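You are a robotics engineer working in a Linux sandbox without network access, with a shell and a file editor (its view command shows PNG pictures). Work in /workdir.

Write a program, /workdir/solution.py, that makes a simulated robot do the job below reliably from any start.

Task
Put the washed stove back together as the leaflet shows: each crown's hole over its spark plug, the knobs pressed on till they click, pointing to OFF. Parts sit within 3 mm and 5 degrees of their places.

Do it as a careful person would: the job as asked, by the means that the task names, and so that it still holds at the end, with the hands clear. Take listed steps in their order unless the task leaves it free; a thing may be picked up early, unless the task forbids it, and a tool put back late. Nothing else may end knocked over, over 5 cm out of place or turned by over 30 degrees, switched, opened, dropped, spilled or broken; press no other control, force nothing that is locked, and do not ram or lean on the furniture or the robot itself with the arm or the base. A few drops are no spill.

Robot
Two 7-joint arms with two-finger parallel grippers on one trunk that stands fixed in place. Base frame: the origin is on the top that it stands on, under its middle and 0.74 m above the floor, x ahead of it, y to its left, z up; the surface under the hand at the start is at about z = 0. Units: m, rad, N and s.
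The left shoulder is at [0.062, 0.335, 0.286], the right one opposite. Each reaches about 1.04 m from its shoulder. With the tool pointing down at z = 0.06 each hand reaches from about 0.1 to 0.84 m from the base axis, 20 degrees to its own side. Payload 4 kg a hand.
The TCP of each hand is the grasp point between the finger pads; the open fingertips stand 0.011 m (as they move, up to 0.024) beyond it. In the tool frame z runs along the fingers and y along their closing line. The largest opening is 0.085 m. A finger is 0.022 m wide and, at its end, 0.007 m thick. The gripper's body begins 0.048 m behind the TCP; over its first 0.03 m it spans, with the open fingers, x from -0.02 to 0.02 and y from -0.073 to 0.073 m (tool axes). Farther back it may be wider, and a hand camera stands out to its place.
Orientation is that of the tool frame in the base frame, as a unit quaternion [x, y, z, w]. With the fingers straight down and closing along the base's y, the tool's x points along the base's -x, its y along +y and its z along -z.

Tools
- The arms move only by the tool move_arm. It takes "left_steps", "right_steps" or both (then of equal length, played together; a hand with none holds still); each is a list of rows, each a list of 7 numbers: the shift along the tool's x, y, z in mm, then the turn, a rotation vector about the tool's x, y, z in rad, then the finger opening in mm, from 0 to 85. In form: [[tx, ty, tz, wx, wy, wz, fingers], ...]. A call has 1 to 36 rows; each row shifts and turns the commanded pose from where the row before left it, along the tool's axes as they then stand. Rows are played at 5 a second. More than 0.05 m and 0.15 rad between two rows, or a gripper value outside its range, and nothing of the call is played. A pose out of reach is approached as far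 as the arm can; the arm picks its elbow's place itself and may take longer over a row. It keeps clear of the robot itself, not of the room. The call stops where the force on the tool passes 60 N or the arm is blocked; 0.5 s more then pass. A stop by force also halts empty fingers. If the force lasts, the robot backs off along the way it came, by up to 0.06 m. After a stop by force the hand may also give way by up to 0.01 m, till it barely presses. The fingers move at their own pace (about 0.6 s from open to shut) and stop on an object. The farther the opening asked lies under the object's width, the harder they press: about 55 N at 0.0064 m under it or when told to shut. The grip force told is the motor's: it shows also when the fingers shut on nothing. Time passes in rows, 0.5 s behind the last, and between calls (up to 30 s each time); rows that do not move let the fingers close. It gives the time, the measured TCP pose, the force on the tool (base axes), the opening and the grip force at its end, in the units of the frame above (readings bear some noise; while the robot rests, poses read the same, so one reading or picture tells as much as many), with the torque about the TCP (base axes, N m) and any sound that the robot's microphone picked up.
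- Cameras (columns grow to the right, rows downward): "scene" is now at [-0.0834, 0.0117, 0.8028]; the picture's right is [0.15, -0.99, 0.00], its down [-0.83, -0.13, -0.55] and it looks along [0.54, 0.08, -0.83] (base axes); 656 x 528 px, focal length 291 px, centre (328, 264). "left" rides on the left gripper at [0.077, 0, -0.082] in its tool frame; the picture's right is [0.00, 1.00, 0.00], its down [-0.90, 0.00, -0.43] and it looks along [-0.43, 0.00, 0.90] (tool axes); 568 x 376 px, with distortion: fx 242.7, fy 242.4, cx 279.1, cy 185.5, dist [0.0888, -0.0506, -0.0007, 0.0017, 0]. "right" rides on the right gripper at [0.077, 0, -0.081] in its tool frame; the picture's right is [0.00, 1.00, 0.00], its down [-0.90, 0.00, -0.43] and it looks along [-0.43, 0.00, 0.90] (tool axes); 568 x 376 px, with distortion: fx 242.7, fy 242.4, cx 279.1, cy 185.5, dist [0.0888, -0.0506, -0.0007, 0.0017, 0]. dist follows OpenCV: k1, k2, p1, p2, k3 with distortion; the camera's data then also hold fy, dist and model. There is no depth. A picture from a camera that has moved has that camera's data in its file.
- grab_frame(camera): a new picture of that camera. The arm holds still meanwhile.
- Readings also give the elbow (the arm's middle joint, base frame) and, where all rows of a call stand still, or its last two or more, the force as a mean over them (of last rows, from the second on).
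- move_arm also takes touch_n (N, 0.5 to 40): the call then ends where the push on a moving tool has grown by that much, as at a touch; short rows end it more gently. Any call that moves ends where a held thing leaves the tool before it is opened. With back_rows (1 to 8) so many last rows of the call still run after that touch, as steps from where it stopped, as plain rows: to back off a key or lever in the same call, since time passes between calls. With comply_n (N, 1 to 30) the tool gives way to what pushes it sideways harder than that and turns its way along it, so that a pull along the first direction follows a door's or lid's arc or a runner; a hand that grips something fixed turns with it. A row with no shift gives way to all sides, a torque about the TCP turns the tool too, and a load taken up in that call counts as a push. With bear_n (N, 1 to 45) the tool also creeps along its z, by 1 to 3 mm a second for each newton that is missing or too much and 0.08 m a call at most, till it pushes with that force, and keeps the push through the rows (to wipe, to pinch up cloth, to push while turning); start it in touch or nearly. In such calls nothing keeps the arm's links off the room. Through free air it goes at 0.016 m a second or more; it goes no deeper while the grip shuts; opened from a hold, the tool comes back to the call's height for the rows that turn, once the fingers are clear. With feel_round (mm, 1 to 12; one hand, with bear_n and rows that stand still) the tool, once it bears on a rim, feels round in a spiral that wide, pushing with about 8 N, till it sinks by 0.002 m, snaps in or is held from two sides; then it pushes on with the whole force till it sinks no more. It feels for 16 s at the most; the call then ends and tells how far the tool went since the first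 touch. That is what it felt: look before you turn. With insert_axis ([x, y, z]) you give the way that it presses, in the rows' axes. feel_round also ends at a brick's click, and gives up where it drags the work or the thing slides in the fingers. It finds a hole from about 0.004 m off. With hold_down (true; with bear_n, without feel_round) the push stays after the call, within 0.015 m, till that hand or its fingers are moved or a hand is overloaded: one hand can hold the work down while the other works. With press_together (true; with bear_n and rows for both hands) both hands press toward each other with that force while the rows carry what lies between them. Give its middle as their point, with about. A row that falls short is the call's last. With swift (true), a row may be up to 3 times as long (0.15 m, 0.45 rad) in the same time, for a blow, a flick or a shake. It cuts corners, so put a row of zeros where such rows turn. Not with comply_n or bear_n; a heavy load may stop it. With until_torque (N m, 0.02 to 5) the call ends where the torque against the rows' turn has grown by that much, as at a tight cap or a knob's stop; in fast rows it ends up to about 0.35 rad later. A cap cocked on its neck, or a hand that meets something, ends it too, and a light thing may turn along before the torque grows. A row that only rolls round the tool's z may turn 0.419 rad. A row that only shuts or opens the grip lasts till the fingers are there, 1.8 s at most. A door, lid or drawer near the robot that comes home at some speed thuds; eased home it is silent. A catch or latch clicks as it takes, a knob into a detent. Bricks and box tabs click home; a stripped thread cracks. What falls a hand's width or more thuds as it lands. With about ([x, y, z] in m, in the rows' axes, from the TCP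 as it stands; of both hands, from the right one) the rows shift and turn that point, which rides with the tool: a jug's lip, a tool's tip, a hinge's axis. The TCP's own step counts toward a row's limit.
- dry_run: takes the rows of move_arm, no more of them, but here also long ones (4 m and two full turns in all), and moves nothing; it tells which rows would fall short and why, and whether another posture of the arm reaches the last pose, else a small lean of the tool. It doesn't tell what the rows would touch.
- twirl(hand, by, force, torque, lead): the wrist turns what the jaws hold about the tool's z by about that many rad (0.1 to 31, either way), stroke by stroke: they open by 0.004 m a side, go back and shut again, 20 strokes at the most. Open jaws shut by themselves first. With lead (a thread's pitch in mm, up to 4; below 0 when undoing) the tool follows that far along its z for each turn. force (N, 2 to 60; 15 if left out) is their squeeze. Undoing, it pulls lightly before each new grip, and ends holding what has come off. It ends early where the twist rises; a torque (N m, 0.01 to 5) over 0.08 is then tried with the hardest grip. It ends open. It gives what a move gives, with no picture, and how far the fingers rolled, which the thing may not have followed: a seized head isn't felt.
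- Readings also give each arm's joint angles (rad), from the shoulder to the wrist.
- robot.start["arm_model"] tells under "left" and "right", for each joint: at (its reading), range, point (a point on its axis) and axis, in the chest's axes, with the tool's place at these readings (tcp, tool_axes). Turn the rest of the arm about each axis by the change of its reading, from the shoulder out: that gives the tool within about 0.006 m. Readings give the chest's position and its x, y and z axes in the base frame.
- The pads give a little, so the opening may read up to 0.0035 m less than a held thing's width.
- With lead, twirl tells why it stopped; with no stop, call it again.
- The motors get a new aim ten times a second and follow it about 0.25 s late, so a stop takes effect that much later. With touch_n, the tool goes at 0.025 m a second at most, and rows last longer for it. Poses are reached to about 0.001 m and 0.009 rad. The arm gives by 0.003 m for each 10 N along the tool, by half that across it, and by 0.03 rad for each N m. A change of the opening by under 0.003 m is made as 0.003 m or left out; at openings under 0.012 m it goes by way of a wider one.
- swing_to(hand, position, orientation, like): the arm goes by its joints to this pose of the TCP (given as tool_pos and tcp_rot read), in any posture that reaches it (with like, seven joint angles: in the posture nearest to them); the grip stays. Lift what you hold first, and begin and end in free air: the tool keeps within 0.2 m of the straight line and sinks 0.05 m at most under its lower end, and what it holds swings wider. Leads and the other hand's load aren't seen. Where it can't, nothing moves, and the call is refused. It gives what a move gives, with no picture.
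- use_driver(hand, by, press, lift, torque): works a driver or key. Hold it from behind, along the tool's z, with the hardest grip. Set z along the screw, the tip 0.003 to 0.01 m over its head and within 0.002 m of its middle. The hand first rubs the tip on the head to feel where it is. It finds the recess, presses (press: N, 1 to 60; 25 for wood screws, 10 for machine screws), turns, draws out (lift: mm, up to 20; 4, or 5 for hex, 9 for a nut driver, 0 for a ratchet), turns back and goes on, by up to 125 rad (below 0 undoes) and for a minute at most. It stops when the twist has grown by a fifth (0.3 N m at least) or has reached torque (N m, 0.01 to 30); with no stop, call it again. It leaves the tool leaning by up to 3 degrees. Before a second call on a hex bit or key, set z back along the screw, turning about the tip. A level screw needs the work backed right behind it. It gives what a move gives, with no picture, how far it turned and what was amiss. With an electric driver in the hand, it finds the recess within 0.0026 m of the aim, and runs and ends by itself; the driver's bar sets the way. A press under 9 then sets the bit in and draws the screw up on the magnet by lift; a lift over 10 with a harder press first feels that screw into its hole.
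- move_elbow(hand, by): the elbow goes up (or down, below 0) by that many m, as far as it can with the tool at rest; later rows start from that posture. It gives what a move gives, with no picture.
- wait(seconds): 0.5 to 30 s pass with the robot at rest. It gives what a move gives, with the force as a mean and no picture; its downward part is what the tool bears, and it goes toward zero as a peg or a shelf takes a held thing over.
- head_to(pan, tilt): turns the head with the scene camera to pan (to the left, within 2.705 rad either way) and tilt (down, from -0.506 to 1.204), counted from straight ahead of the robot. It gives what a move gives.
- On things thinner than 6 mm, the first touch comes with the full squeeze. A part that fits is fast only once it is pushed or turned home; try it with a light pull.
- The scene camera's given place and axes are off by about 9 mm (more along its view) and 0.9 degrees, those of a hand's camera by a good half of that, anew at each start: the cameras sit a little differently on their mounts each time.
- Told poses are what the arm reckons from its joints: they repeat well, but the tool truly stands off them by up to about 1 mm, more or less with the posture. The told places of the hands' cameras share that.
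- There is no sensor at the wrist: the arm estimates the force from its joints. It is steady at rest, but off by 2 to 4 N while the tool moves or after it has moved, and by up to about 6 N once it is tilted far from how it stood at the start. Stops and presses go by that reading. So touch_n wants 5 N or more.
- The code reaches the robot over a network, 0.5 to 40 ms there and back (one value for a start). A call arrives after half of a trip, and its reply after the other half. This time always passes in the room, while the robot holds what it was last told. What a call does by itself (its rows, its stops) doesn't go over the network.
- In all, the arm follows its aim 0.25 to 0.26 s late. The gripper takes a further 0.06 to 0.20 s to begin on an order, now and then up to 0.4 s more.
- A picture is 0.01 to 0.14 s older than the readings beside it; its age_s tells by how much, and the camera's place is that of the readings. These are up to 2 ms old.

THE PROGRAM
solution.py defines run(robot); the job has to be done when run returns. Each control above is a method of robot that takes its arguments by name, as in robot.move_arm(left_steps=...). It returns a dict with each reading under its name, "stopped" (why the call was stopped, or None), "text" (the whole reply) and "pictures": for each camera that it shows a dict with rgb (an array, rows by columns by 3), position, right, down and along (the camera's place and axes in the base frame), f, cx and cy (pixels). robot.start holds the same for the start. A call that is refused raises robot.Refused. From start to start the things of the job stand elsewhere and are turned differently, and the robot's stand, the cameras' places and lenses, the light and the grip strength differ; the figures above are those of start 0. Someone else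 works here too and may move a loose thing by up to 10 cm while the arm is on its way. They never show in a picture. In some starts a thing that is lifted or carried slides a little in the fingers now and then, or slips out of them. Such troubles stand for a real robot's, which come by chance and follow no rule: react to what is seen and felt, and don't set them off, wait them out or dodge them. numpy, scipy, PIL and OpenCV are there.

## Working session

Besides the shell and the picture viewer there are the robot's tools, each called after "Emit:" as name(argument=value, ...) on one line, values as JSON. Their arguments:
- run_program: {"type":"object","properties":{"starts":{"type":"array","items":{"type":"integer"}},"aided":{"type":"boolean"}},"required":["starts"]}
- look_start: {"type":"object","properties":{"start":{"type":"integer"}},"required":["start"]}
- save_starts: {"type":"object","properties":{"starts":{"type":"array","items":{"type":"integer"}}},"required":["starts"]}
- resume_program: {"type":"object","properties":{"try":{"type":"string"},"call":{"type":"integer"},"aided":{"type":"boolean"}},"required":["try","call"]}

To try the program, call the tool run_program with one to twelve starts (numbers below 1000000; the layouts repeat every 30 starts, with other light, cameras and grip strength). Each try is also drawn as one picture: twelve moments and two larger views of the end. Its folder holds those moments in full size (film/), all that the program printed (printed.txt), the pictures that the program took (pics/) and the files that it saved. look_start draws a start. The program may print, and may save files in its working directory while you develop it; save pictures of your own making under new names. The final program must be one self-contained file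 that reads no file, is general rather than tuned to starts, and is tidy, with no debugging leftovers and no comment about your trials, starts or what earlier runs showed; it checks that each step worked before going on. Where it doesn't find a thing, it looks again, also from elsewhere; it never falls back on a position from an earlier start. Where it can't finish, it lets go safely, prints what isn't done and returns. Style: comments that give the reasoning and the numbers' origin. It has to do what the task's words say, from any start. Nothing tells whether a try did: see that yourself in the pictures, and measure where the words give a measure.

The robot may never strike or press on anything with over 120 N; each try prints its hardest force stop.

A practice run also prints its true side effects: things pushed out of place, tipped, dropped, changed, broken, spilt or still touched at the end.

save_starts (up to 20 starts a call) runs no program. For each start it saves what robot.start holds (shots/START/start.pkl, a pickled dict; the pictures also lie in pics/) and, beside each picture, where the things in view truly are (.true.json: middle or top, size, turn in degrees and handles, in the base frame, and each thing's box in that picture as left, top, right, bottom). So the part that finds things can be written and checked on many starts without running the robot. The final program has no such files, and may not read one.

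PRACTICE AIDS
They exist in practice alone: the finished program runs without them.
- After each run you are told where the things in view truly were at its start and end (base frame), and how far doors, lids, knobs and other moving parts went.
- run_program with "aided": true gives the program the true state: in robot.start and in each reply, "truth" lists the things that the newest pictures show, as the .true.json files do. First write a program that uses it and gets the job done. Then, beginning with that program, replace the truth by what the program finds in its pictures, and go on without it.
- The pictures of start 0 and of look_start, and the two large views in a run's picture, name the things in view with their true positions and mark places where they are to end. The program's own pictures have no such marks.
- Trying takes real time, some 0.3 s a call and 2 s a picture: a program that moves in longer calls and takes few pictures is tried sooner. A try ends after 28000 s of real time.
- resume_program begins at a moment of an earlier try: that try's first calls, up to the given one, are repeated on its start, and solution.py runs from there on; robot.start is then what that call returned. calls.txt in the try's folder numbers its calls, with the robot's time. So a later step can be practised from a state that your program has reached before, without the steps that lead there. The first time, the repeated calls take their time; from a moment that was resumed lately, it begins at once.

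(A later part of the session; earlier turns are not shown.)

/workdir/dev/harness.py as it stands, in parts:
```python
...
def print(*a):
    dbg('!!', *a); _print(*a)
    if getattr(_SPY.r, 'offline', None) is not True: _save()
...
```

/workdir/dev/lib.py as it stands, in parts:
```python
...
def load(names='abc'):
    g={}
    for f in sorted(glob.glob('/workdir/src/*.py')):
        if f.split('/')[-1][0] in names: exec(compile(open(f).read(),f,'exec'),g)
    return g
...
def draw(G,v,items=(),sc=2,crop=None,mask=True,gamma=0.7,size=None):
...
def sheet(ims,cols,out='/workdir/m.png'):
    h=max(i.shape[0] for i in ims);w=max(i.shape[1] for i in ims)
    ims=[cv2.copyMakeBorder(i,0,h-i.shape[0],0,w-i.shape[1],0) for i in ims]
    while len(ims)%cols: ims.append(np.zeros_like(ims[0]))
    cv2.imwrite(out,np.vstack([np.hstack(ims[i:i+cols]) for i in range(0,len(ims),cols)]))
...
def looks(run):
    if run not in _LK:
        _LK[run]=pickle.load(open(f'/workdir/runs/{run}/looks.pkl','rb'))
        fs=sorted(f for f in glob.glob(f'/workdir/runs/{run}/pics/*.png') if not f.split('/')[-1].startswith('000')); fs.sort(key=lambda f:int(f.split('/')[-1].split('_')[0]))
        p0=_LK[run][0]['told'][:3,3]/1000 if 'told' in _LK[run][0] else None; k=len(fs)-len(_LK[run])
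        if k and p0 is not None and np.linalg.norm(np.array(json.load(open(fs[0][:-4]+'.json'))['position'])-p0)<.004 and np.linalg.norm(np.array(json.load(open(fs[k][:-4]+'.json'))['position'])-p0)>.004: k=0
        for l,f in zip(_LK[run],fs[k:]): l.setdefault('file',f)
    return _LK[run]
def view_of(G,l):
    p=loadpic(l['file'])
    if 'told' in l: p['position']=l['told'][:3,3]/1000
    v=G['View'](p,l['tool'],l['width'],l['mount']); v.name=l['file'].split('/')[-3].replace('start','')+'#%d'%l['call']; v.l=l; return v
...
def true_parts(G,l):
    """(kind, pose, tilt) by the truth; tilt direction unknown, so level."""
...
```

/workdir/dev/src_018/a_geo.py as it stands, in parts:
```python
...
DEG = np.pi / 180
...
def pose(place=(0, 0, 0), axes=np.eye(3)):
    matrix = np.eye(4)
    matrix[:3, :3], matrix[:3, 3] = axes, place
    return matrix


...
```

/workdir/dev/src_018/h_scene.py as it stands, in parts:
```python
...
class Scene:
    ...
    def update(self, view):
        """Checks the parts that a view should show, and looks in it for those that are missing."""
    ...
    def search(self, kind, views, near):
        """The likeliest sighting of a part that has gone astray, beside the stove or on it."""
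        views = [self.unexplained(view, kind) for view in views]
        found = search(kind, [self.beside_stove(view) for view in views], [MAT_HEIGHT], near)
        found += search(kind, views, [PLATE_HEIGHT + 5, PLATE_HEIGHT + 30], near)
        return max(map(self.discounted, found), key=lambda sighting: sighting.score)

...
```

```bash
cd /workdir; grep -n 'LOOSE' runs/018_start67/log.txt | head -12 | cut -c1-420; awk '/===== small cap t410/,/===== small cap t452/' runs/018_start67/log.txt | grep -v '^#.*move' | cut -c1-330
```

```text
23:  LOOSE *centre cap [465, 374, 15] 0.96; *large trivet [399, 602, 4] 0.94; *ring [224, 517, 14] 0.94; *knob [176, 398, 12] 0.77 t29; *large crown [292, 389, 14] 0.75; *knob [468, 376, 14] 0.57 t22
26:  LOOSE *centre cap [465, 374, 15] 0.96; *ring [225, 518, 15] 0.95; large trivet [399, 602, 4] 0.94; *large crown [287, 391, 13] 0.82; *knob [170, 398, 15] 0.77 t30; knob [468, 376, 14] 0.57 t22
43:  LOOSE *small crown [350, -214, 13] 0.97; centre cap [465, 374, 15] 0.96; ring [225, 518, 15] 0.95; *medium crown [347, -314, 6] 0.95; large trivet [399, 602, 4] 0.94; *medium cap [235, -191, 3] 0.93 t11; *knob [333, -396, 13] 0.92; *knob [209, -368, 4] 0.91; *medium trivet [479, -351, 6] 0.87; *small trivet [449, -213, 6] 0.87; large crown [287, 391, 13] 0.82; knob [170, 398, 15] 0.77 t30
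46:  LOOSE *small crown [345, -213, 14] 0.97; centre cap [465, 374, 15] 0.96; ring [225, 518, 15] 0.95; *medium crown [347, -314, 9] 0.95; large trivet [399, 602, 4] 0.94; *medium cap [238, -193, 2] 0.93 t11; *knob [329, -397, 10] 0.93; *knob [211, -368, 5] 0.91; medium trivet [479, -351, 6] 0.87; small trivet [449, -213, 6] 0.87; large crown [287, 391, 13] 0.82; knob [170, 398, 15] 0.77 t30; *small cap [238, -285, 2
51:  LOOSE *small crown [346, -213, 10] 0.97; centre cap [465, 374, 15] 0.96; ring [225, 518, 15] 0.95; *medium crown [347, -314, 7] 0.95; large trivet [399, 602, 4] 0.94; *medium cap [237, -193, 3] 0.93 t11; knob [329, -397, 10] 0.93; *knob [212, -368, 6] 0.91; medium trivet [479, -351, 6] 0.87; small trivet [449, -213, 6] 0.87; large crown [287, 391, 13] 0.82; knob [170, 398, 15] 0.77 t30; *small cap [239, -284, 19
76:  LOOSE *small crown [346, -214, 9] 0.97; centre cap [465, 374, 15] 0.96; ring [225, 518, 15] 0.95; *knob [211, -367, 6] 0.95; large trivet [399, 602, 4] 0.94; medium cap [237, -193, 3] 0.93 t11; knob [329, -397, 10] 0.93; medium trivet [479, -351, 6] 0.87; small trivet [449, -213, 6] 0.87; large crown [287, 391, 13] 0.82; knob [170, 398, 15] 0.77 t30; *small cap [239, -284, 18] 0.71 t6
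91:  LOOSE *medium trivet [479, -352, 6] 0.97; centre cap [465, 374, 15] 0.96; ring [225, 518, 15] 0.95; knob [211, -367, 6] 0.95; large trivet [399, 602, 4] 0.94; *medium cap [238, -196, 5] 0.93 t11; *small crown [382, -137, 13] 0.93; *small trivet [450, -214, 6] 0.93; knob [329, -397, 10] 0.93; large crown [287, 391, 13] 0.82; knob [170, 398, 15] 0.77 t30; *small cap [240, -283, 17] 0.71 t6
94:  LOOSE *medium trivet [480, -353, 6] 0.97; centre cap [465, 374, 15] 0.96; *small trivet [451, -215, 6] 0.96; *knob [213, -368, 6] 0.95; ring [225, 518, 15] 0.95; large trivet [399, 602, 4] 0.94; *medium cap [241, -198, 5] 0.93 t10; knob [329, -397, 10] 0.93; *small crown [377, -142, 3] 0.90; large crown [287, 391, 13] 0.82; knob [170, 398, 15] 0.77 t30; *small cap [239, -283, 18] 0.71 t7
108:  LOOSE medium trivet [480, -353, 6] 0.97; centre cap [465, 374, 15] 0.96; small trivet [451, -215, 6] 0.96; knob [213, -368, 6] 0.95; ring [225, 518, 15] 0.95; large trivet [399, 602, 4] 0.94; *medium cap [238, -192, 4] 0.93 t10; knob [329, -397, 10] 0.93; *small crown [377, -143, 0] 0.84; large crown [287, 391, 13] 0.82; knob [170, 398, 15] 0.77 t30; small cap [239, -283, 18] 0.71 t7
133:  LOOSE *ring [225, 517, 16] 0.97; medium trivet [480, -353, 6] 0.97; centre cap [465, 374, 15] 0.96; small trivet [451, -215, 6] 0.96; knob [213, -368, 6] 0.95; large trivet [399, 602, 4] 0.94; medium cap [238, -192, 4] 0.93 t10; knob [329, -397, 10] 0.93; *large crown [285, 389, 11] 0.82; *knob [170, 397, 14] 0.77 t30; small cap [239, -283, 18] 0.71 t7
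148:  LOOSE *ring [225, 518, 15] 0.98; medium trivet [480, -353, 6] 0.97; *centre cap [465, 374, 15] 0.96; small trivet [451, -215, 6] 0.96; knob [213, -368, 6] 0.95; large trivet [399, 602, 4] 0.94; medium cap [238, -192, 4] 0.93 t10; knob [329, -397, 10] 0.93; knob [170, 397, 14] 0.77 t30; small cap [239, -283, 18] 0.71 t7
151:  LOOSE ring [225, 518, 15] 0.98; medium trivet [480, -353, 6] 0.97; *centre cap [465, 374, 15] 0.96; small trivet [451, -215, 6] 0.96; knob [213, -368, 6] 0.95; large trivet [399, 602, 4] 0.94; medium cap [238, -192, 4] 0.93 t10; knob [329, -397, 10] 0.93; knob [170, 397, 14] 0.77 t30; small cap [239, -283, 18] 0.71 t7
===== small cap t410.7
  PLAN small cap 355 c1.9 right pitch 8 w54 roll 6->-0 goal [342.7 78.8 92.0 h55.8 t0.2] 
#231 pic right
  LOOSE medium trivet [480, -353, 6] 0.97; small trivet [451, -215, 6] 0.96; *knob [211, -368, 7] 0.95; large trivet [401, 603, 6] 0.94; *medium cap [238, -193, 5] 0.93 t11; knob [158, 395, 3] 0.93 t22; knob [329, -397, 10] 0.93; *small cap [239, -282, 19] 0.71 t6
  MEASURE small cap 1 [239.6 -280.6 22.3 h5.7 t0.0] s0.55 n48 ERR [ -0.4 -87.6   7.5] dh 0.0 tilt 0.0/0 from (0.9 1.7 2.8 | 0.1 -6.5 0.1)
  PLAN small cap 122 c3.4 right pitch 16 w54 roll 3->-0 goal [342.6 79.0 91.9 h55.8 t0.1] 
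#234 pic right
  MEASURE small cap 2 [241.4 -279.2 23.3 h20.8 t0.0] s0.50 n96 ERR [  1.4 -86.2   8.5] dh 0.0 tilt 0.0/0 from (1.8 1.4 1.0 | -0.0 0.0 0.1)
!! small cap: the fingers didn't close on it rightly
===== small cap t425.7
#240 pic right
  LOOSE medium trivet [480, -353, 6] 0.97; small trivet [451, -215, 6] 0.96; *knob [212, -367, 6] 0.95; large trivet [401, 603, 6] 0.94; *medium cap [238, -190, 5] 0.93 t11; knob [158, 395, 3] 0.93 t22; *knob [329, -398, 8] 0.93
#242 pic right
  LOOSE medium trivet [480, -353, 6] 0.97; *small trivet [451, -211, 7] 0.96; *knob [213, -366, 8] 0.95; large trivet [401, 603, 6] 0.94; *medium cap [241, -188, 5] 0.93 t10; knob [158, 395, 3] 0.93 t22; *knob [330, -398, 6] 0.93; *small cap [238, -286, 22] 0.57 t17
#244 pic right
  LOOSE *medium trivet [480, -352, 6] 0.97; *small trivet [451, -213, 6] 0.97; *knob [213, -366, 7] 0.96; *knob [330, -399, 7] 0.95; large trivet [401, 603, 6] 0.94; *medium cap [241, -193, 5] 0.93 t10; knob [158, 395, 3] 0.93 t22; *small cap [239, -284, 17] 0.59 t16
  SEEK small cap [ 238.7 -282.3   19.4] -> [('[239.3 -281.6 21.9 h-3.7 t20.4]', np.float64(0.6), 'ERR [  0.3 -88.    6.9] dh -0.0 tilt 20.4/0')] TRUE [ 240. -193.   18.] h-93.0 t0
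  PLAN small cap 378 c0.9 right pitch 0 w54 roll 4->-0 goal [342.6 79.0 91.9 h55.8 t0.1] 
#246 pic right
  LOOSE medium trivet [480, -352, 6] 0.97; small trivet [451, -213, 6] 0.97; *knob [212, -368, 7] 0.96; knob [330, -399, 7] 0.95; large trivet [401, 603, 6] 0.94; *medium cap [238, -195, 6] 0.93 t10; knob [158, 395, 3] 0.93 t22; *small cap [232, -282, 17] 0.59 t8
  MEASURE small cap 1 [235.2 -280.0 18.6 h-2.4 t5.4] s0.62 n48 ERR [ -4.8 -86.7   3.8] dh -0.0 tilt 5.4/0 from (2.9 2.4 1.6 | -0.3 5.6 -0.9)
  PLAN small cap 122 c3.4 right pitch 16 w54 roll 0->-0 goal [342.6 79.0 91.9 h55.8 t0.1] 
#249 pic right
  MEASURE small cap 2 [241.4 -278.4 23.3 h27.3 t0.0] s0.55 n96 ERR [  1.4 -85.4   8.6] dh 0.0 tilt 0.0/0 from (6.2 1.6 4.7 | 5.4 0.4 -0.3)
!! small cap: the fingers didn't close on it rightly
===== small cap t452.3
```

```bash
cd /workdir; cat src/e_find.py
```

```text
# ------------------------------------------------------------------------------- finding things

Sighting = namedtuple("Sighting", "kind pose score view")

# A true match has three quarters of its edge or more; a wrong shape meets a part's in places only.
LIKELY, SURE = 0.5, 0.75


def body(sighting):
    return sighting.kind.shape.solids, sighting.pose


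def slide(view, shape, start, spread):
    """Slides a pose level, by up to `spread` px, to where its edges run with the picture's."""
    index, pixels, normals, _ = view.edges(shape, start)
    if len(index) < 12:
        return 0.0, start
    line = np.arange(-spread, spread + 0.1, max(1.0, spread / 5))
    shifts = np.array(list(itertools.product(line, line)))
    rises = view.read(view.slopes, pixels[:, None] + shifts)
    rises = (rises.reshape(len(index), -1, 2) @ normals[..., None]).reshape(len(index), -1, 2)
    agreement = weighed(rises, shape.mix[index]).clip(0, 1).mean(0)
    best = np.argmax(agreement)
    middle = carry(start, shape.points[index].mean(0))
    moved = view.lift(view.project(middle) + shifts[best], middle[2])
    return agreement[best], pose(moved - middle) @ start


def match(view, shape, starts, belief, spread=4, tries=1):
    """The best fit from the few most promising of many starting poses."""
    ranked = sorted((slide(view, shape, start, spread) for start in starts), key=lambda r: -r[0])
    fits = [Fit(shape, [view], start, belief, reaches=(4, 3, 2, 2)) for _, start in ranked[:tries]]
    return max(fits, key=lambda fit: fit.score)


def evidence(views, shape, at):
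    """How many of a shape's edge points lie on an edge just as it stands, less those that don't."""
    total = 0.0
    for view in views:
        index, pixels, normals, _ = view.edges(shape, at)
        found, contrast = view.steps(shape.mix[index], pixels, normals, 1.5)
        total += ((contrast / Fit.FAINT / 2).clip(0, 1) * np.exp(-(found + Fit.BLEED) ** 2) - 0.5).sum()
    return total


def true_turn(views, kind, at):
    """Of the turns in which a crown or a knob looks nearly alike, the right one and its lead."""
    options = [at @ spin(Z, angle) for angle in np.arange(0, 2 * np.pi - 1e-3, kind.pitch)]
    marks = np.array([evidence(views, kind.shape, option) for option in options])
    second, best = np.argsort(marks)[-2:]
    return options[best], marks[best] - marks[second]


def circle_peaks(view, kinds, floor, around, reach):
    """For each kind, the places on a level floor where the picture shows circles of its size."""
    eye = view.pose[:3, 3]
    cell = float(np.clip((eye[2] - floor) / 250, 1.0, 1.7))
    line = np.arange(-reach, reach, cell, dtype=np.float32)
    plan = np.stack(np.meshgrid(line + around[0], line + around[1], [floor]), -1)[:, :, 0]
    pixels = view.project(plan)
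    # Beyond 60 degrees from the vertical, a part hides too much of itself.
    shown = view.read(view.hidden, pixels, cv2.INTER_NEAREST) == 0
    shown &= np.hypot(plan[..., 0] - eye[0], plan[..., 1] - eye[1]) < 1.75 * (eye[2] - floor)
    left, top, width, height = cv2.boundingRect(shown.astype(np.uint8))
    if min(width, height) < 20:
        return []
    box = np.s_[top:top + height, left:left + width]
    rises = slopes(view.read(view.layers, pixels[box])) * shown[box][..., None]
    dark, bare = rises[..., :2] + 0.3 * rises[..., 2:], rises[..., 2:] + 0.3 * rises[..., :2]
    peaks = []
    for kind in kinds:
        grow = (eye[2] - floor) / (eye[2] - floor - kind.circles[0][1])
        size = int(kind.circles[0][0] * grow / cell) + 5
        across = np.stack(np.meshgrid(*[np.arange(-size, size + 1.0)] * 2), -1)
        band = sum(sign * np.exp(-((np.linalg.norm(across, axis=2) - radius * grow / cell) / 1.5) ** 2)
                   for radius, _, sign in kind.circles)
        kernel = (unit(across) * band[..., None] / abs(band).sum()).astype(np.float32)
        field = bare if kind.is_bare else dark
        votes = sum(cv2.filter2D(field[..., i], -1, kernel[..., i], borderType=cv2.BORDER_CONSTANT)
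                    for i in (0, 1))
        for _ in range(6 if kind is KNOB else 2):
            _, vote, _, (column, row) = cv2.minMaxLoc(votes)
            if vote < 0.22:
                break
            cv2.circle(votes, (column, row), int(0.8 * size), 0, -1)
            place = plan[box][row, column].astype(float)
            place[:2] = eye[:2] + (place[:2] - eye[:2]) / grow
            peaks.append((kind, place))
    return peaks


def judged(view, kind, fit):
    score = fit.score * min(1, fit.count / 30)
    return Sighting(kind, fit.pose, score - (doubt(view, kind, fit.pose) if score > LIKELY else 0), view)


def confirm(view, kind, at):
    """Looks for a part just where it is thought to be."""
    return judged(view, kind, Fit(kind.looks(at), [view], at, firmness(3, (2, 2, 8))))


def follow(view, old, kinds):
    """An earlier sighting as a new view shows it, or None if nothing is there now.

    In one view a small part looks like a larger one farther off. So each like kind is tried at
    its own distance along the old line of sight; only the true one is where the new view has it.
    """
    eye, options = old.view.pose[:3, 3], []
    for kind in kinds:
        ratio = kind.radius / old.kind.radius
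        if kind.family == old.kind.family and 0.8 < ratio < 1.25:
            at = pose(eye + (old.pose[:3, 3] - eye) * ratio, old.pose[:3, :3])
            new = confirm(view, kind, at)
            moved = np.linalg.norm(offset(new.pose, at)[:3])
            if new.score > LIKELY and moved < 8:
                options.append((new.score - moved / 50, new))
    return max(options, key=lambda option: option[0])[1] if options else None


def recognise(view, kind, place):
    """Fits a kind at a place, whichever way it is turned, and tipped if it may be on an edge."""
    shape = kind.rough
    angles = [0] if kind.is_bare or not kind.period else np.arange(0, kind.period, 15 * DEG)
    starts = [pose(place, turn(Z * angle)) for angle in angles]
    fit = match(view, shape, starts, firmness((10, 10, 4), (2, 2, 20)), tries=min(2, len(starts)))
    # One side on a mat's edge tips a part by about that edge's height over its width.
    if 0.3 < fit.score < 0.85:
        slant = np.arctan(MAT_HEIGHT / (1.25 * kind.radius))
        starts = [nudge(start, np.r_[0, 0, 0, axis * slant])
                  for start in (starts[::2] if kind is KNOB else [levelled(fit.pose)])
                  for axis in rim(1, 0, 6)]
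        tipped = match(view, shape, starts, firmness((10, 10, 4), (8, 8, 20)), tries=3)
        if tipped.score > fit.score + (0.12 if kind.is_bare else 0.05):
            fit = tipped
    return judged(view, kind, fit)


def shade(view, kind, at):
    """How bright most of a part is against the brighter things round it."""
    body = view.silhouette(kind.shape.solids, at)
    inside, around = (view.grey[(mask > 0) & (view.hidden == 0)] for mask in
                      (body, cv2.dilate(body, np.ones((15, 15), np.uint8)) - body))
    if min(len(inside), len(around)) < 10:
        return 0.0
    return float(np.median(inside) / (np.percentile(around, 75) + 1))


def doubt(view, kind, at):
    """What speaks against a sighting though its edges fit.

    A wrong size fits only at a height where nothing lies. Crowns are bare metal, and all else
    is black; but so are parts of the robot, which overhang its feet.
    """
    height = kind.underside(at)
    low, high = (0, RAIL_HEIGHT) if height < 45 else (PLATE_HEIGHT, PLATE_HEIGHT + 60)
    misplaced = max(low - 3 - height, height - high - 2, 0)
    miscoloured = max((0.45 - shade(view, kind, at)) * (1 if kind.is_bare else -1), 0)
    is_robot = at[0, 3] < -60 or cdist(FEET[:, :2], [at[:2, 3]]).min() < 50 + height / 2
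    return 0.03 * misplaced + min(miscoloured, 0.1 if kind is KNOB else 0.2) + 0.4 * is_robot


def scan(view, kinds, floors, around, reach):
    """The parts that a view shows. Edges that a surer one explains don't count for another."""
    found = [recognise(view, kind, place)
             for floor in floors for kind, place in circle_peaks(view, kinds, floor, around, reach)]
    kept, rest = [], view
    for sighting in sorted(found, key=lambda s: -s.score - s.kind.radius / 1000):
        if sighting.score > LIKELY and confirm(rest, sighting.kind, sighting.pose).score > LIKELY:
            kept.append(sighting)
            rest = rest.without(body(sighting))
    return kept


def all_ways(kind):
    """Axes about 20 degrees apart that cover every way in which a kind can look."""
    period = 0 if kind.is_bare else kind.pitch or kind.period
    for tip in np.arange(4 if kind.is_flat else 10) * 20 * DEG:
        for axis in rim(1, 0, max(1, round(18 * np.sin(tip)))):
            for twist in np.arange(0, period or 1e-3, 22.5 * DEG):
                yield turn(axis * tip) @ turn(Z * twist)


def sweep(view, kind, height):
    """Rough poses for a part whose middle is about this high, whichever way up it lies.

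    Its outline in each attitude is shifted over a coarse copy of the whole picture. Moving off
    the picture's middle shows a body from another side, so the pose is turned to match.
    """
    eye, middle = view.pose[:3, 3], view.lift(view.centre, height)
    cell = view.focal[0] * kind.radius / np.linalg.norm(middle - eye) / 9
    ways = rim(1, 0, 16)[:, :2]
    rises = view.slopes.reshape(-1, 2, 2) @ ways.T * (view.hidden.reshape(-1, 1, 1) == 0)
    strength = weighed(rises.transpose(0, 2, 1), kind.whole.mix.mean(0)[None]).clip(0, 1)
    # What runs across a direction counts against it, so that clutter comes to nothing.
    strength -= np.maximum(np.roll(strength, 4, 1), np.roll(strength, -4, 1))
    maps = [cv2.GaussianBlur(layer.clip(0).reshape(view.grey.shape), (0, 0), cell)
            for layer in strength.T.astype(np.float32)]
    maps = [np.pad(cv2.resize(layer, None, fx=1 / cell, fy=1 / cell), 20) for layer in maps]
    rows, columns = np.array(maps[0].shape) - 40
    clear, hits = view.uncovered(), []
    for axes in all_ways(kind):
        at = pose(middle - axes @ kind.hull.mean(0), axes)
        _, pixels, normals, _ = clear.edges(kind.whole, at)
        cells = ((pixels - view.centre) / cell).round().clip(-20, 20).astype(int) + 20
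        taps = set(zip(np.argmax(normals @ ways.T, 1), *cells.T))
        votes = sum(maps[way][y:y + rows, x:x + columns] for way, x, y in taps) / len(taps)
        _, vote, _, peak = cv2.minMaxLoc(votes)
        there = view.lift((np.array(peak) + 0.5) * cell - 0.5, height)
        swing = Rotation.align_vectors(there - eye, middle - eye)[0].as_matrix()
        hits.append((vote, there, pose(there, swing) @ pose(-middle) @ at))
    kept = []
    for _, there, at in sorted(hits, key=lambda hit: -hit[0]):
        if len(kept) < 24 and sum(np.linalg.norm(there - other) < kind.radius for other, _ in kept) < 10:
            kept.append((there, at))
    return [at for _, at in kept]


def search(kind, views, floors, near):
    """Sightings of a part that may lie any way up, from views of several sides.

    What falls out of the hand mostly comes to rest within 120 mm of the point under it, and a
    flat part seldom at a steep slant.
    """
    slack, starts = firmness(15, 15), []
    for view, floor in itertools.product(views, floors):
        starts += [recognise(view, kind, place).pose
                   for _, place in circle_peaks(view, [kind], floor, near, 200)]
        fits = [Fit(kind.whole, [view], slide(view, kind.whole, at, 4)[1], slack)
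                for at in sweep(view, kind, floor + kind.hull[:, 2].mean())]
        fits.sort(key=lambda fit: -fit.score * min(fit.count, 25))
        starts += [fit.pose for fit in fits[:6]]
    sightings = []
    for start in starts:
        fit = Fit(kind.whole, views, start, slack, reaches=(8, 6, 4, 3, 2, 2))
        doubts = min(doubt(view, kind, fit.pose) for view in views)
        doubts += max(apart(fit.pose, pose(near)) - 120, 0) / 800
        doubts += kind.is_flat * (tilt(fit.pose) / 2.2) ** 2
        score = fit.score * min(1, fit.count / 60) - doubts
        sightings.append(Sighting(kind, fit.pose, score, views[-1]))
    return sightings


def measure(kind, views, start):
    """A part's pose from close views. It is taken to lie level unless it clearly doesn't."""
    free = firmness((6, 6, 3), (8, 8, 10))
    fit = Fit(kind.looks(start), views, start, free)
    if is_fallen(fit.pose) and (not kind.is_flat or tilt(fit.pose) > 90 * DEG):
        return fit
    if kind.is_bare:
        starts = [fit.pose @ spin(Z, kind.pitch * share) for share in (0, 0.25, 0.5, 0.75)]
        fit = max((Fit(kind.shape, fit.views, at, free, reaches=(3, 2, 2)) for at in starts),
                  key=lambda fit: fit.score)
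    start = true_turn(fit.views, kind, fit.pose)[0] if kind.pitch else fit.pose
    shape = kind.looks(start) if kind.is_flat else kind.shape
    fit = Fit(shape, fit.views, start, free, reaches=(2, 2))
    level = Fit(shape, fit.views, levelled(fit.pose), firmness((6, 6, 3), (0.05, 0.05, 10)),
                reaches=(2, 2, 2))
    # A cap is so flat that a highlight on its edge passes for a lean of several degrees.
    margin = 0.15 if kind.family == "cap" else 0.02
    return level if tilt(fit.pose) < 2.5 * DEG or level.score > fit.score - margin else fit


def measure_seated(kind, views, seat):
    """The pose of a part that should be in its seat.

    Black on black, a cap's or the ring's size is seen too poorly to tell its height. But neither
    can stand high or aslant without also standing aside, so only that is measured.
    """
    if kind.is_flat:
        return Fit(kind.shape, views, seat, firmness((4, 4, 0.5), 0.5), reaches=(4, 3, 2, 2))
    return measure(kind, views, seat)


def find_stove(view):
    best = None
    for _, place in circle_peaks(view, [STOVE], PLATE_HEIGHT, view.pose[:2, 3], 400):
        starts = [pose(place, turn(Z * angle * DEG)) for angle in range(-24, 25, 3)]
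        fit = match(view, STOVE.shape, starts, firmness(20, 3), spread=8)
        fit = Fit(STOVE.shape, [view], fit.pose, firmness(20, 3))
        if fit.score > 0.6 and fit.count > 150 and (best is None or fit.score > best.score):
            best = fit
    return best


def calibrate(sights):
    """A camera's error on its mount and the stove's pose, from (view, fit) pairs of the stove.

    Seen from different sides, the stove stays in one place only with the right mount. Each view
    counts by how firmly it holds the stove, less the arm's own error of 0.3 mm and 0.06 degrees.
    """
    flat = levelled(sights[0][1].pose)
    flat[2, 3] = PLATE_HEIGHT
    slack = np.linalg.inv(firmness(0.3, 0.06))
    terms = [(view.told, inverse(view.pose) @ fit.pose,
              np.linalg.cholesky(np.linalg.inv(np.linalg.inv(fit.weight) + slack)).T)
             for view, fit in sights]
    # The mounts are off by some 6 mm and 0.6 degrees; the stove stands level on the table.
    spread = np.r_[6, 6, 6, [0.6 * DEG] * 3, 100, 100, 0.4, 0.15 * DEG, 0.15 * DEG, 1]

    def misses(steps):
        mount, stove = nudge(np.eye(4), steps[:6]), nudge(flat, steps[6:])
        return np.concatenate([steps / spread] + [root @ offset(told @ mount @ seen, stove)
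                                                  for told, seen, root in terms])

    steps = least_squares(misses, np.zeros(12), x_scale=spread).x
    return nudge(np.eye(4), steps[:6]), nudge(flat, steps[6:])
```

```bash
cd /workdir/dev; cat sv.py lib.py; ls ../runs | tr '\n' ' '
```

```text
"""sv.py run name first last [n]: crops of the looks between two calls round a part's true place."""
from lib import *
G=load('abcdefgh'); ims=[]; a=sys.argv[1:]
while a:
    run,name,lo,hi,n=a[:5]; a=a[5:]; k=kind_of(G,name); got=0
    for l in looks(run):
        if int(lo)<=l['call']<=int(hi) and got<int(n):
            T=[t for t in l['truth'] if t['name'].replace('stove ','')==name]
            if not T: continue
            v=view_of(G,l); c=v.lift(v.centre,50); T.sort(key=lambda t:np.hypot(*(np.array(t['centre'][:2])*1000-c[:2])))
            v.name+=' %s t%d'%(l['stack'][0][:6],T[0]['tilt']); got+=1
            ims.append(draw(G,v,[],crop=(np.array(T[0]['centre'])*1000,max(k.radius*1.6,50)),size=250,gamma=.55,mask=False))
sheet(ims,6)
import sys,json,pickle,glob,time,numpy as np,cv2
def load(names='abc'):
    g={}
    for f in sorted(glob.glob('/workdir/src/*.py')):
        if f.split('/')[-1][0] in names: exec(compile(open(f).read(),f,'exec'),g)
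    return g
def loadpic(f):
    d=json.load(open(f[:-4]+'.json')); d['rgb']=cv2.imread(f)[...,::-1].copy(); return d
def mount(G,h):
    d=pickle.load(open('/workdir/shots/0/start.pkl','rb')); p=d['pictures'][h]
    from scipy.spatial.transform import Rotation as R
    T=G['pose'](np.array(d[h+'_tool_pos'])*1000,R.from_quat(d[h+'_tcp_rot']).as_matrix())
    u,_,v=np.linalg.svd(np.array([p[k] for k in('right','down','along')]).T)
    return G['inverse'](T)@G['pose'](np.array(p['position'])*1000,u@v)
def old(G,run,n,h,w=85):
    c=pickle.load(open('/workdir/dev/corr0.pkl','rb'))[h]; p=loadpic(f'/workdir/runs/{run:03d}_start0/pics/{n:03d}_{h}.png')
    u,_,v=np.linalg.svd(np.array([p[k] for k in('right','down','along')]).T)
    tool=G['pose'](np.array(p['position'])*1000,u@v)@G['inverse'](mount(G,h))
    v=G['View'](p,tool,w,G['pose'](c[:3]*1000,G['turn'](c[3:6]))); v.name=f'{run}/{n}'; return v
def draw(G,v,items=(),sc=2,crop=None,mask=True,gamma=0.7,size=None):
    im=(255*(v.colour[...,::-1]/255)**gamma).astype(np.uint8)
    if crop is not None:
        c=v.project(np.array(crop[0],float)); r=crop[1]*v.focal[0]/max(20,((crop[0]-v.pose[:3,3])@v.pose[:3,2])); S=size or 400; sc=S/2/r; o=c-r; W=H=S
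    else: o=np.zeros(2); H,W=int(im.shape[0]*sc),int(im.shape[1]*sc)
    M=np.array([[sc,0,-o[0]*sc],[0,sc,-o[1]*sc]]); im=cv2.warpAffine(im,M,(W,H),flags=cv2.INTER_CUBIC)
    if mask:
        m=cv2.warpAffine(v.hidden*255,M,(W,H))>127; cs,_=cv2.findContours(m.astype(np.uint8),cv2.RETR_LIST,cv2.CHAIN_APPROX_NONE); cv2.drawContours(im,cs,-1,(255,120,0),1)
    for sh,at in items:
        P,px,n,g=v.edges(sh,at); f,c=v.steps(sh.mix[P],px,n,2)
        for u,ff,cc in zip(px,f,c):
            cv2.circle(im,tuple(((u-o)*sc).round().astype(int).tolist()),1,(0,255,0) if abs(ff+.35)<1 and cc>.06 else (0,0,255),-1)
    im=im[::-1,::-1].copy(); cv2.putText(im,getattr(v,'name',''),(3,14),0,.5,(0,255,255)); return im
def sheet(ims,cols,out='/workdir/m.png'):
    h=max(i.shape[0] for i in ims);w=max(i.shape[1] for i in ims)
    ims=[cv2.copyMakeBorder(i,0,h-i.shape[0],0,w-i.shape[1],0) for i in ims]
    while len(ims)%cols: ims.append(np.zeros_like(ims[0]))
    cv2.imwrite(out,np.vstack([np.hstack(ims[i:i+cols]) for i in range(0,len(ims),cols)]))
_LK={}
def looks(run):
    if run not in _LK:
        _LK[run]=pickle.load(open(f'/workdir/runs/{run}/looks.pkl','rb'))
        fs=sorted(f for f in glob.glob(f'/workdir/runs/{run}/pics/*.png') if not f.split('/')[-1].startswith('000')); fs.sort(key=lambda f:int(f.split('/')[-1].split('_')[0]))
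        p0=_LK[run][0]['told'][:3,3]/1000 if 'told' in _LK[run][0] else None; k=len(fs)-len(_LK[run])
        if k and p0 is not None and np.linalg.norm(np.array(json.load(open(fs[0][:-4]+'.json'))['position'])-p0)<.004 and np.linalg.norm(np.array(json.load(open(fs[k][:-4]+'.json'))['position'])-p0)>.004: k=0
        for l,f in zip(_LK[run],fs[k:]): l.setdefault('file',f)
    return _LK[run]
def view_of(G,l):
    p=loadpic(l['file'])
    if 'told' in l: p['position']=l['told'][:3,3]/1000
    v=G['View'](p,l['tool'],l['width'],l['mount']); v.name=l['file'].split('/')[-3].replace('start','')+'#%d'%l['call']; v.l=l; return v
def look(G,run,call): return view_of(G,next(l for l in looks(run) if l['call']==call))
def height(k): return 8 if k.name=='ring' else k.hull[:,2].max()
def kind_of(G,name): return next(k for k in G['KINDS'] if k.name==name.replace('stove ',''))
def true_parts(G,l):
    """(kind, pose, tilt) by the truth; tilt direction unknown, so level."""
    out=[]
    for t in l['truth']:
        n=t['name'].replace('stove ','')
        if n in [k.name for k in G['KINDS']]:
            k=kind_of(G,n); yaw=t['yaw']+(90 if n=='knob' else 45 if 'trivet' in n else 0)
            out.append((k,G['pose'](np.array(t['centre'])*1000-(0,0,height(k)/2),G['turn']((0,0,np.radians(yaw)))),t['tilt']))
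    return out
def scene_of(G,l):
    sc=G['Scene'](l['stove'])
    for n,at in l['filled']: sc.filled.append(next(p for p in sc.empty if p.kind.name==n and np.allclose(p.at[:2,3],at[:2,3])))
    sc.loose=[G['Sighting'](kind_of(G,n),at,s,view_of(G,l) if 0 else None) for n,at,s in l['loose']]
    return sc
002_start1 004_start0 005_start0 006_start0 007_start17 007_start22 007_start6 008_start0 008_start17 008_start19 009_start19 010_start1 010_start10 010_start17 010_start2 010_start24 010_start28 010_start3 010_start4 010_start5 010_start6 010_start7 010_start8 011_start0 012_start8 013_start17 013_start6 014_start0 014_start12 014_start3 014_start9 015_start32 015_start35 015_start40 015_start47 015_start48 015_start50 015_start52 015_start53 015_start54 015_start57 015_start58 015_start59 016_start61 016_start63 016_start66 016_start69 016_start72 016_start76 017_start31 017_start34 017_start37 017_start43 018_start64 018_start67 018_start79 018_start83 
```

```bash
cd /workdir; cat src/c_view.py
```

```text
# ------------------------------------------------------------------------------------ the hand

def fingertip(opening):
    """How far the fingertips stand beyond the TCP.

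    They swing on 56 mm links: 11 mm beyond it when open, 24 mm when shut.
    """
    return 11 + 56 * (np.sqrt(1 - ((opening / 2 - 5.5) / 56) ** 2) - 0.751)


def finger_solids(opening):
    """Convex solids round both fingers and their links, in the tool frame."""
    inner, tip = opening / 2, fingertip(opening)
    pad = corners((-11, 11), (inner, inner + 7), (tip - 40, tip))
    rib = corners((-9, 9), (inner + 7, inner + 13), (tip - 40, tip - 4))
    outer_link = np.vstack([corners((-14, 14), (inner + 3, inner + 14), [tip - 38]),
                            corners((-14, 14), (inner + 3, inner + 33), [tip - 45]),
                            corners((-14, 14), (30, 70), [tip - 85])])
    inner_link = np.vstack([corners((-20, 20), (inner + 1, inner + 13), [tip - 42]),
                            corners((-20, 20), (6, 20), [-75])])
    return [solid * (1, side, 1)
            for solid in (pad, rib, outer_link, inner_link) for side in (-1, 1)]


# ------------------------------------------------------------------------------------ pictures

def camera_pose(picture):
    left, _, right = np.linalg.svd(np.array([picture[k] for k in ("right", "down", "along")]).T)
    return pose(np.array(picture["position"]) * 1000, left @ right)


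def slopes(layers):
    """The directions in which brightness and colourfulness rise, fading where they barely do."""
    fields = []
    for layer, faint in ((np.log(layers[..., 0] + 15), 0.05), (layers[..., 1].copy(), 0.025)):
        rise = [cv2.Sobel(layer, cv2.CV_32F, *order, scale=1 / 8) for order in ((1, 0), (0, 1))]
        size = cv2.magnitude(*rise) + faint
        fields += [part / size for part in rise]
    return np.dstack(fields)


def weighed(rises, mix):
    """Rises in brightness and colourfulness, at many places for each edge point, as edges."""
    return np.maximum(rises * mix[:, None, :2], rises * -mix[:, None, 2:]).sum(2)


class View:
    """A hand camera's picture, freed of lens distortion, with the camera's pose."""

    def __init__(self, picture, tool, opening, mount_error):
        self.focal = np.array([picture["f"], picture.get("fy", picture["f"])])
        self.centre = np.array([picture["cx"], picture["cy"]])
        lens = np.diag([*self.focal, 1.0])
        lens[:2, 2] = self.centre
        rgb = np.ascontiguousarray(picture["rgb"], np.uint8)
        maps = cv2.initUndistortRectifyMap(lens, np.array(picture.get("dist", np.zeros(5)), float),
                                           None, lens, rgb.shape[1::-1], cv2.CV_32FC1)
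        colour = cv2.remap(rgb.astype(np.float32), *maps, cv2.INTER_CUBIC).clip(0, 255)
        self.colour = cv2.GaussianBlur(colour, (0, 0), 0.6)
        red, green, blue = self.colour.transpose(2, 0, 1)
        self.grey = cv2.cvtColor(self.colour, cv2.COLOR_RGB2GRAY)
        # The teal mats and the wood have colour and the parts have none. That sets a part off
        # even where it is bare metal, has a highlight or borders on its own shadow.
        tint = np.maximum(green - red, red - blue).clip(0) / (self.grey + 25)
        self.layers = np.dstack([self.grey, cv2.GaussianBlur(tint.clip(0, 0.6), (0, 0), 0.6)])
        self.slopes = slopes(self.layers)
        self.outside = cv2.remap(np.zeros(rgb.shape[:2], np.uint8), *maps, cv2.INTER_NEAREST,
                                 borderValue=1)
        self.outside[[0, -1]] = self.outside[:, [0, -1]] = 1
        self.told, self.tool, self.opening = camera_pose(picture), tool, opening
        self.calibrate(mount_error)

    def calibrate(self, mount_error):
        self.pose = self.told @ mount_error
        fingers = self.silhouette(finger_solids(self.opening), self.tool)
        self.hidden = cv2.dilate(fingers | self.outside, np.ones((5, 5), np.uint8))

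    def project(self, points):
        local = (points - self.pose[:3, 3]) @ self.pose[:3, :3]
        return local[..., :2] / np.maximum(local[..., 2:], 1.0) * self.focal + self.centre

    def lift(self, pixel, height):
        """The point at this height that a pixel shows."""
        ray = self.pose[:3, :3] @ np.r_[(pixel - self.centre) / self.focal, 1]
        return self.pose[:3, 3] + ray * (height - self.pose[2, 3]) / min(ray[2], -1e-3)

    def silhouette(self, solids, at):
        mask = np.zeros(self.grey.shape, np.uint8)
        for solid in solids:
            pixels = (self.project(carry(at, solid)) * 16).clip(-2e5, 2e5).astype(np.int32)
            cv2.fillConvexPoly(mask, cv2.convexHull(pixels), 1, cv2.LINE_8, 4)
        return mask

    def without(self, *bodies):
        """This view less what lies behind these (solids, pose), or is lost against their black."""
        rest = copy.copy(self)
        for solids, at in bodies:
            rest.hidden = rest.hidden | cv2.dilate(self.silhouette(solids, at), None)
        return rest

    def without_outlines(self, *bodies):
        """This view less the outlines of these (solids, pose), so that what lies on them shows."""
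        rest = copy.copy(self)
        for solids, at in bodies:
            body = self.silhouette(solids, at)
            rest.hidden = rest.hidden | cv2.morphologyEx(body, cv2.MORPH_GRADIENT, None)
        return rest

    def uncovered(self):
        other = copy.copy(self)
        other.hidden = np.zeros_like(self.hidden)
        return other

    def moved(self, by):
        other = copy.copy(self)
        other.pose = by @ self.pose
        return other

    def shifted(self, pixels):
        other = copy.copy(self)
        other.centre = self.centre + pixels
        return other

    @staticmethod
    def read(image, pixels, how=cv2.INTER_LINEAR):
        size = pixels.shape[:-1] + image.shape[2:]
        if not pixels.size:
            return np.zeros(size, image.dtype)
        grid = pixels.astype(np.float32).reshape(len(pixels), -1, 2).clip(-1, 9999)
        return cv2.remap(image, grid, None, how, borderMode=cv2.BORDER_REPLICATE).reshape(size)

    def shows(self, points):
        return self.read(self.hidden, self.project(points), cv2.INTER_NEAREST) == 0

    def edges(self, shape, at):
        """The shape's edge points that this view should show.

        Gives their numbers, their pixels, the picture's direction to their brighter side, and
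        how many pixels they move that way for each mm along the base axes.
        """
        axes = at[:3, :3]
        rays = unit(shape.points - carry(inverse(at), self.pose[:3, 3]))
        first, second = (rays * shape.face).sum(1), (rays * shape.other).sum(1)
        index = np.flatnonzero(np.where(shape.is_mark, first < -0.3, first * second < 0))
        is_mark, points = shape.is_mark[index], carry(at, shape.points[index])
        bright = shape.other[index] + shape.face[index] * ~is_mark[:, None]
        across = np.cross(shape.along[index], rays[index])
        across *= np.sign((across * bright).sum(1))[:, None]
        across = across @ axes.T
        normals = (across @ self.pose[:3, :2]) / self.focal
        length = np.linalg.norm(normals, axis=1, keepdims=True) + 1e-12
        normals /= length
        depth = np.maximum((points - self.pose[:3, 3]) @ self.pose[:3, 2:3], 1.0)
        gain, pixels = across / length / depth, self.project(points)
        beside = pixels + 2 * normals
        keep = self.shows(points) & (self.read(self.hidden, beside, cv2.INTER_NEAREST) == 0)
        if not is_mark.all():
            body = self.silhouette(shape.solids, at)
            keep &= is_mark | (self.read(body, beside, cv2.INTER_NEAREST) == 0)
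        return index[keep], pixels[keep], normals[keep], gain[keep]

    def steps(self, mix, pixels, normals, reach):
        """Along each normal: how far off the likeliest step is, and its contrast."""
        marks = np.arange(-reach - 1.5, reach + 1.6, 0.5)
        lines = self.read(self.layers, pixels[:, None] + marks[:, None] * normals[:, None])
        lines[..., 0] /= 2 * lines[..., 0].mean(1, keepdims=True) + 30
        rise = weighed(lines[:, 4:] - lines[:, :-4], mix)
        before, here, after = rise[:, :-2], rise[:, 1:-1], rise[:, 2:]
        marks = marks[3:-3]
        contrast = here * (here >= before) * (here >= after)
        best = np.argmax(contrast * np.exp(-(marks / reach) ** 2), 1)
        pick = np.arange(len(best)), best
        bend = np.minimum(before[pick] - 2 * here[pick] + after[pick], -1e-6)
        return marks[best] + (0.25 * (before - after)[pick] / bend).clip(-0.5, 0.5), contrast[pick]


def firmness(shift, turns, axes=np.eye(3), pivot=(0, 0, 0)):
    """The weight matrix of a belief that a pose is right to these mm and degrees.

    They count along and about `axes`, at the point that lies `pivot` from the pose's origin.
    """
    frame = np.kron(np.eye(2), axes.T)
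    frame[:3, 3:] = axes.T @ np.cross(np.eye(3), pivot).T
    spread = np.r_[np.broadcast_to(shift, 3), np.broadcast_to(turns, 3) * DEG]
    return frame.T @ np.diag(spread ** -2.0) @ frame


class Fit:
    """The pose in which a shape's edges best meet the edges in some views.

    `score` is the share of the expected edge points that has a clear edge within about a pixel,
    and `weight` tells how firmly the pictures alone hold each direction of the pose. The arm
    sways by half a millimetre, so all views but the first may shift a little to agree with it.
    """

    BLEED = 0.35    # px that a bright side bleeds over an edge, from blur under the camera's gamma
    FAINT = 0.06    # the contrast below which a step may be grain or a soft shadow
    SWAY = 0.5      # px

    def __init__(self, shape, views, start, belief, prior=None, reaches=(6, 4, 3, 2, 2)):
        # The unknowns besides the pose: the bleed's error, then two shifts for each view.
        extras = np.zeros(1 + 2 * len(views))
        spread = np.r_[0.1, 1e-3, 1e-3, np.full(len(extras) - 3, self.SWAY)]
        hold, prior = block_diag(belief, np.diag(spread ** -2)), start if prior is None else prior
        self.pose, self.views = start, views
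        for reach in reaches:
            slopes, errors, trust = [], [], []
            for view, own in zip(self.views, np.eye(len(views))):
                index, pixels, normals, gain = view.edges(shape, self.pose)
                found, contrast = view.steps(shape.mix[index], pixels, normals, reach)
                lever = np.cross(shape.points[index] @ self.pose[:3, :3].T, gain)
                slopes.append(np.c_[gain, lever, -np.ones(len(gain)), np.kron(own, normals)])
                errors.append(found + self.BLEED + extras[0])
                trust.append((contrast / self.FAINT - 0.5).clip(0, 1))
            slopes, errors, trust = map(np.concatenate, (slopes, errors, trust))
            pull, miss = hold @ np.r_[offset(prior, self.pose), -extras], errors
            for softness in (0.6, 0.4, 0.3):
                weighted = slopes.T * trust / (1 + (miss / (softness * reach)) ** 2) ** 2
                step = np.linalg.solve(weighted @ slopes + hold, weighted @ errors + pull)
                miss = errors - slopes @ step
            self.pose, extras = nudge(self.pose, step), extras + step[6:]
            self.views = [view.shifted(by) for view, by in zip(views, extras[1:].reshape(-1, 2))]
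        self.weight = (weighted @ slopes)[:6, :6]
        self.count = len(miss)
        self.score = float((trust * np.exp(-miss ** 2 / 1.5)).sum() / max(self.count, 12))
```

```bash
cd /workdir/dev; cat > lab.py <<'E'
"""lab.py [regex]: replays the first surveys of each run; prints wrong labels."""
from lib import *
import re,os
G=load('abcdefgh'); DEG=np.pi/180
runs=[r for r in sorted(os.listdir('/workdir/runs')) if r>='013' and os.path.exists(f'/workdir/runs/{r}/looks.pkl') and re.search(sys.argv[1] if len(sys.argv)>1 else '.',r)]
tot=dict(wrong=0,false=0,miss=0,off=0,ok=0); t0=time.time()
for run in runs:
    L=[l for l in looks(run) if 'survey' in l['stack'] and 'prepare' in l['stack']]
    if not L or not L[0]['truth']: continue
    sc=G['Scene'](L[0]['stove']); T=[]
    for l in L:
        sc.stove=l['stove']; sc.update(view_of(G,l))
        for k,at,t in true_parts(G,l):
            if not any(k is k2 and (k.name!='knob' or G['apart'](at,a2)<10) for k2,a2,_ in T): T.append((k,at,t))
        if len(sys.argv)>2: print('  ',[(s.kind.name,s.pose[:3,3].round().tolist(),round(s.score,2),round(G['tilt'](s.pose)/DEG)) for s in sc.loose if re.search(sys.argv[2],s.kind.name)])
    out=[]
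    for s in sc.loose:
        k,at,t=min(T,key=lambda x:G['apart'](x[1],s.pose)); d=G['apart'](at,s.pose); dz=s.pose[2,3]-at[2,3]; ti=G['tilt'](s.pose)/DEG
        w='false' if d>25 else 'wrong' if k is not s.kind else 'off' if abs(dz)>8 or abs(ti-t)>9 else 'ok'
        tot[w]+=1
        if w!='ok': out.append(f'{w}:{s.kind.name}({k.name if w=="wrong" else ""}) s{s.score:.2f} dz{dz:.0f} t{ti:.0f}/{t:.0f}')
    for k,at,t in T:
        if not any(G['apart'](at,s.pose)<25 for s in sc.loose): tot['miss']+=1; out.append(f'miss:{k.name} t{t:.0f}')
    if out: print(run,'; '.join(out),flush=True)
print(tot,f'{time.time()-t0:.0f}s')
E
export OMP_NUM_THREADS=1; timeout 570 python3 lab.py
```

```text
014_start3 off:knob() s0.86 dz3 t14/0
015_start32 off:centre cap() s0.93 dz-4 t13/0
015_start50 off:small crown() s0.81 dz3 t12/0
016_start61 off:knob() s0.83 dz4 t18/0
016_start63 off:centre cap() s0.92 dz1 t10/0; off:knob() s0.84 dz3 t13/0
016_start66 off:small cap() s0.90 dz5 t16/0
016_start72 off:small cap() s0.91 dz5 t17/0
017_start31 off:medium cap() s0.84 dz6 t14/0
018_start67 wrong:medium cap(small cap) s0.93 dz-13 t11/0; off:knob() s0.77 dz9 t30/22; wrong:small cap(medium cap) s0.68 dz5 t13/0
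018_start79 off:medium cap() s0.86 dz6 t13/0; off:knob() s0.83 dz-6 t11/0
{'wrong': 2, 'false': 0, 'miss': 0, 'off': 12, 'ok': 363} 173s
```

```bash
cd /workdir/dev; export OMP_NUM_THREADS=1; python3 lab.py '018_start67|016_start66|016_start72|017_start31|018_start79' 'small cap|medium cap' | cut -c1-250; cat > t1.py <<'E'
from lib import *
G=load('abcdefgh'); DEG=np.pi/180
L=[l for l in looks('018_start67') if 'survey' in l['stack'] and 'prepare' in l['stack']][2:]
ims=[]
for l in L:
    v=view_of(G,l)
    for k,at,t in true_parts(G,l):
        if k.name in('small cap','medium cap'):
            for kk in (G['CAPS']['small'],G['CAPS']['medium']):
                s=G['recognise'](v,kk,at[:3,3]); print(l['call'],k.name,'as',kk.name,round(s.score,2),s.pose[:3,3].round(),round(G['tilt'](s.pose)/DEG))
            ims.append(draw(G,v,[(k.shape,at)],crop=(at[:3,3],50),size=300))
sheet(ims,4)
E
python3 t1.py
```

```text
   []
   []
   [('medium cap', [274.0, -279.0, 12.0], np.float64(0.91), 5), ('small cap', [281.0, -192.0, 15.0], np.float64(0.9), 15)]
   [('medium cap', [274.0, -279.0, 13.0], np.float64(0.91), 5), ('small cap', [279.0, -192.0, 20.0], np.float64(0.9), 16)]
016_start66 off:small cap() s0.90 dz5 t16/0
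   []
   []
   [('small cap', [283.0, -143.0, 15.0], np.float64(0.91), 16), ('medium cap', [279.0, -230.0, 16.0], np.float64(0.87), 2)]
   [('medium cap', [277.0, -229.0, 17.0], np.float64(0.92), 1), ('small cap', [281.0, -142.0, 20.0], np.float64(0.91), 17)]
016_start72 off:small cap() s0.91 dz5 t17/0
   []
   []
   [('small cap', [278.0, -190.0, 15.0], np.float64(0.9), 2), ('medium cap', [284.0, -281.0, 17.0], np.float64(0.84), 14)]
   [('small cap', [276.0, -190.0, 15.0], np.float64(0.94), 1), ('medium cap', [281.0, -279.0, 20.0], np.float64(0.84), 14)]
017_start31 off:medium cap() s0.84 dz6 t14/0
   []
   []
   [('medium cap', [235.0, -191.0, 3.0], np.float64(0.93), 11)]
   [('medium cap', [238.0, -193.0, 2.0], np.float64(0.93), 11), ('small cap', [238.0, -285.0, 20.0], np.float64(0.68), 13)]
018_start67 wrong:medium cap(small cap) s0.93 dz-13 t11/0; off:knob() s0.77 dz9 t30/22; wrong:small cap(medium cap) s0.68 dz5 t13/0
   []
   []
   [('medium cap', [235.0, -230.0, 18.0], np.float64(0.86), 13), ('small cap', [327.0, -226.0, 14.0], np.float64(0.54), 1)]
   [('small cap', [224.0, -139.0, 14.0], np.float64(0.92), 1), ('medium cap', [230.0, -227.0, 21.0], np.float64(0.86), 13)]
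018_start79 off:medium cap() s0.86 dz6 t13/0; off:knob() s0.83 dz-6 t11/0
{'wrong': 2, 'false': 0, 'miss': 0, 'off': 6, 'ok': 57} 30s
38 small cap as small cap 0.9 [ 243. -193.   16.] 1
38 small cap as medium cap 0.87 [ 248. -193.   17.] 9
38 medium cap as small cap 0.66 [ 232. -286.   16.] 11
38 medium cap as medium cap 0.93 [ 239. -282.   17.] 2
40 small cap as small cap 0.77 [ 240. -193.   15.] 1
40 small cap as medium cap 0.51 [ 240. -194.    9.] 17
40 medium cap as small cap 0.7 [ 239. -284.   21.] 13
40 medium cap as medium cap 0.91 [ 236. -282.   18.] 1
```

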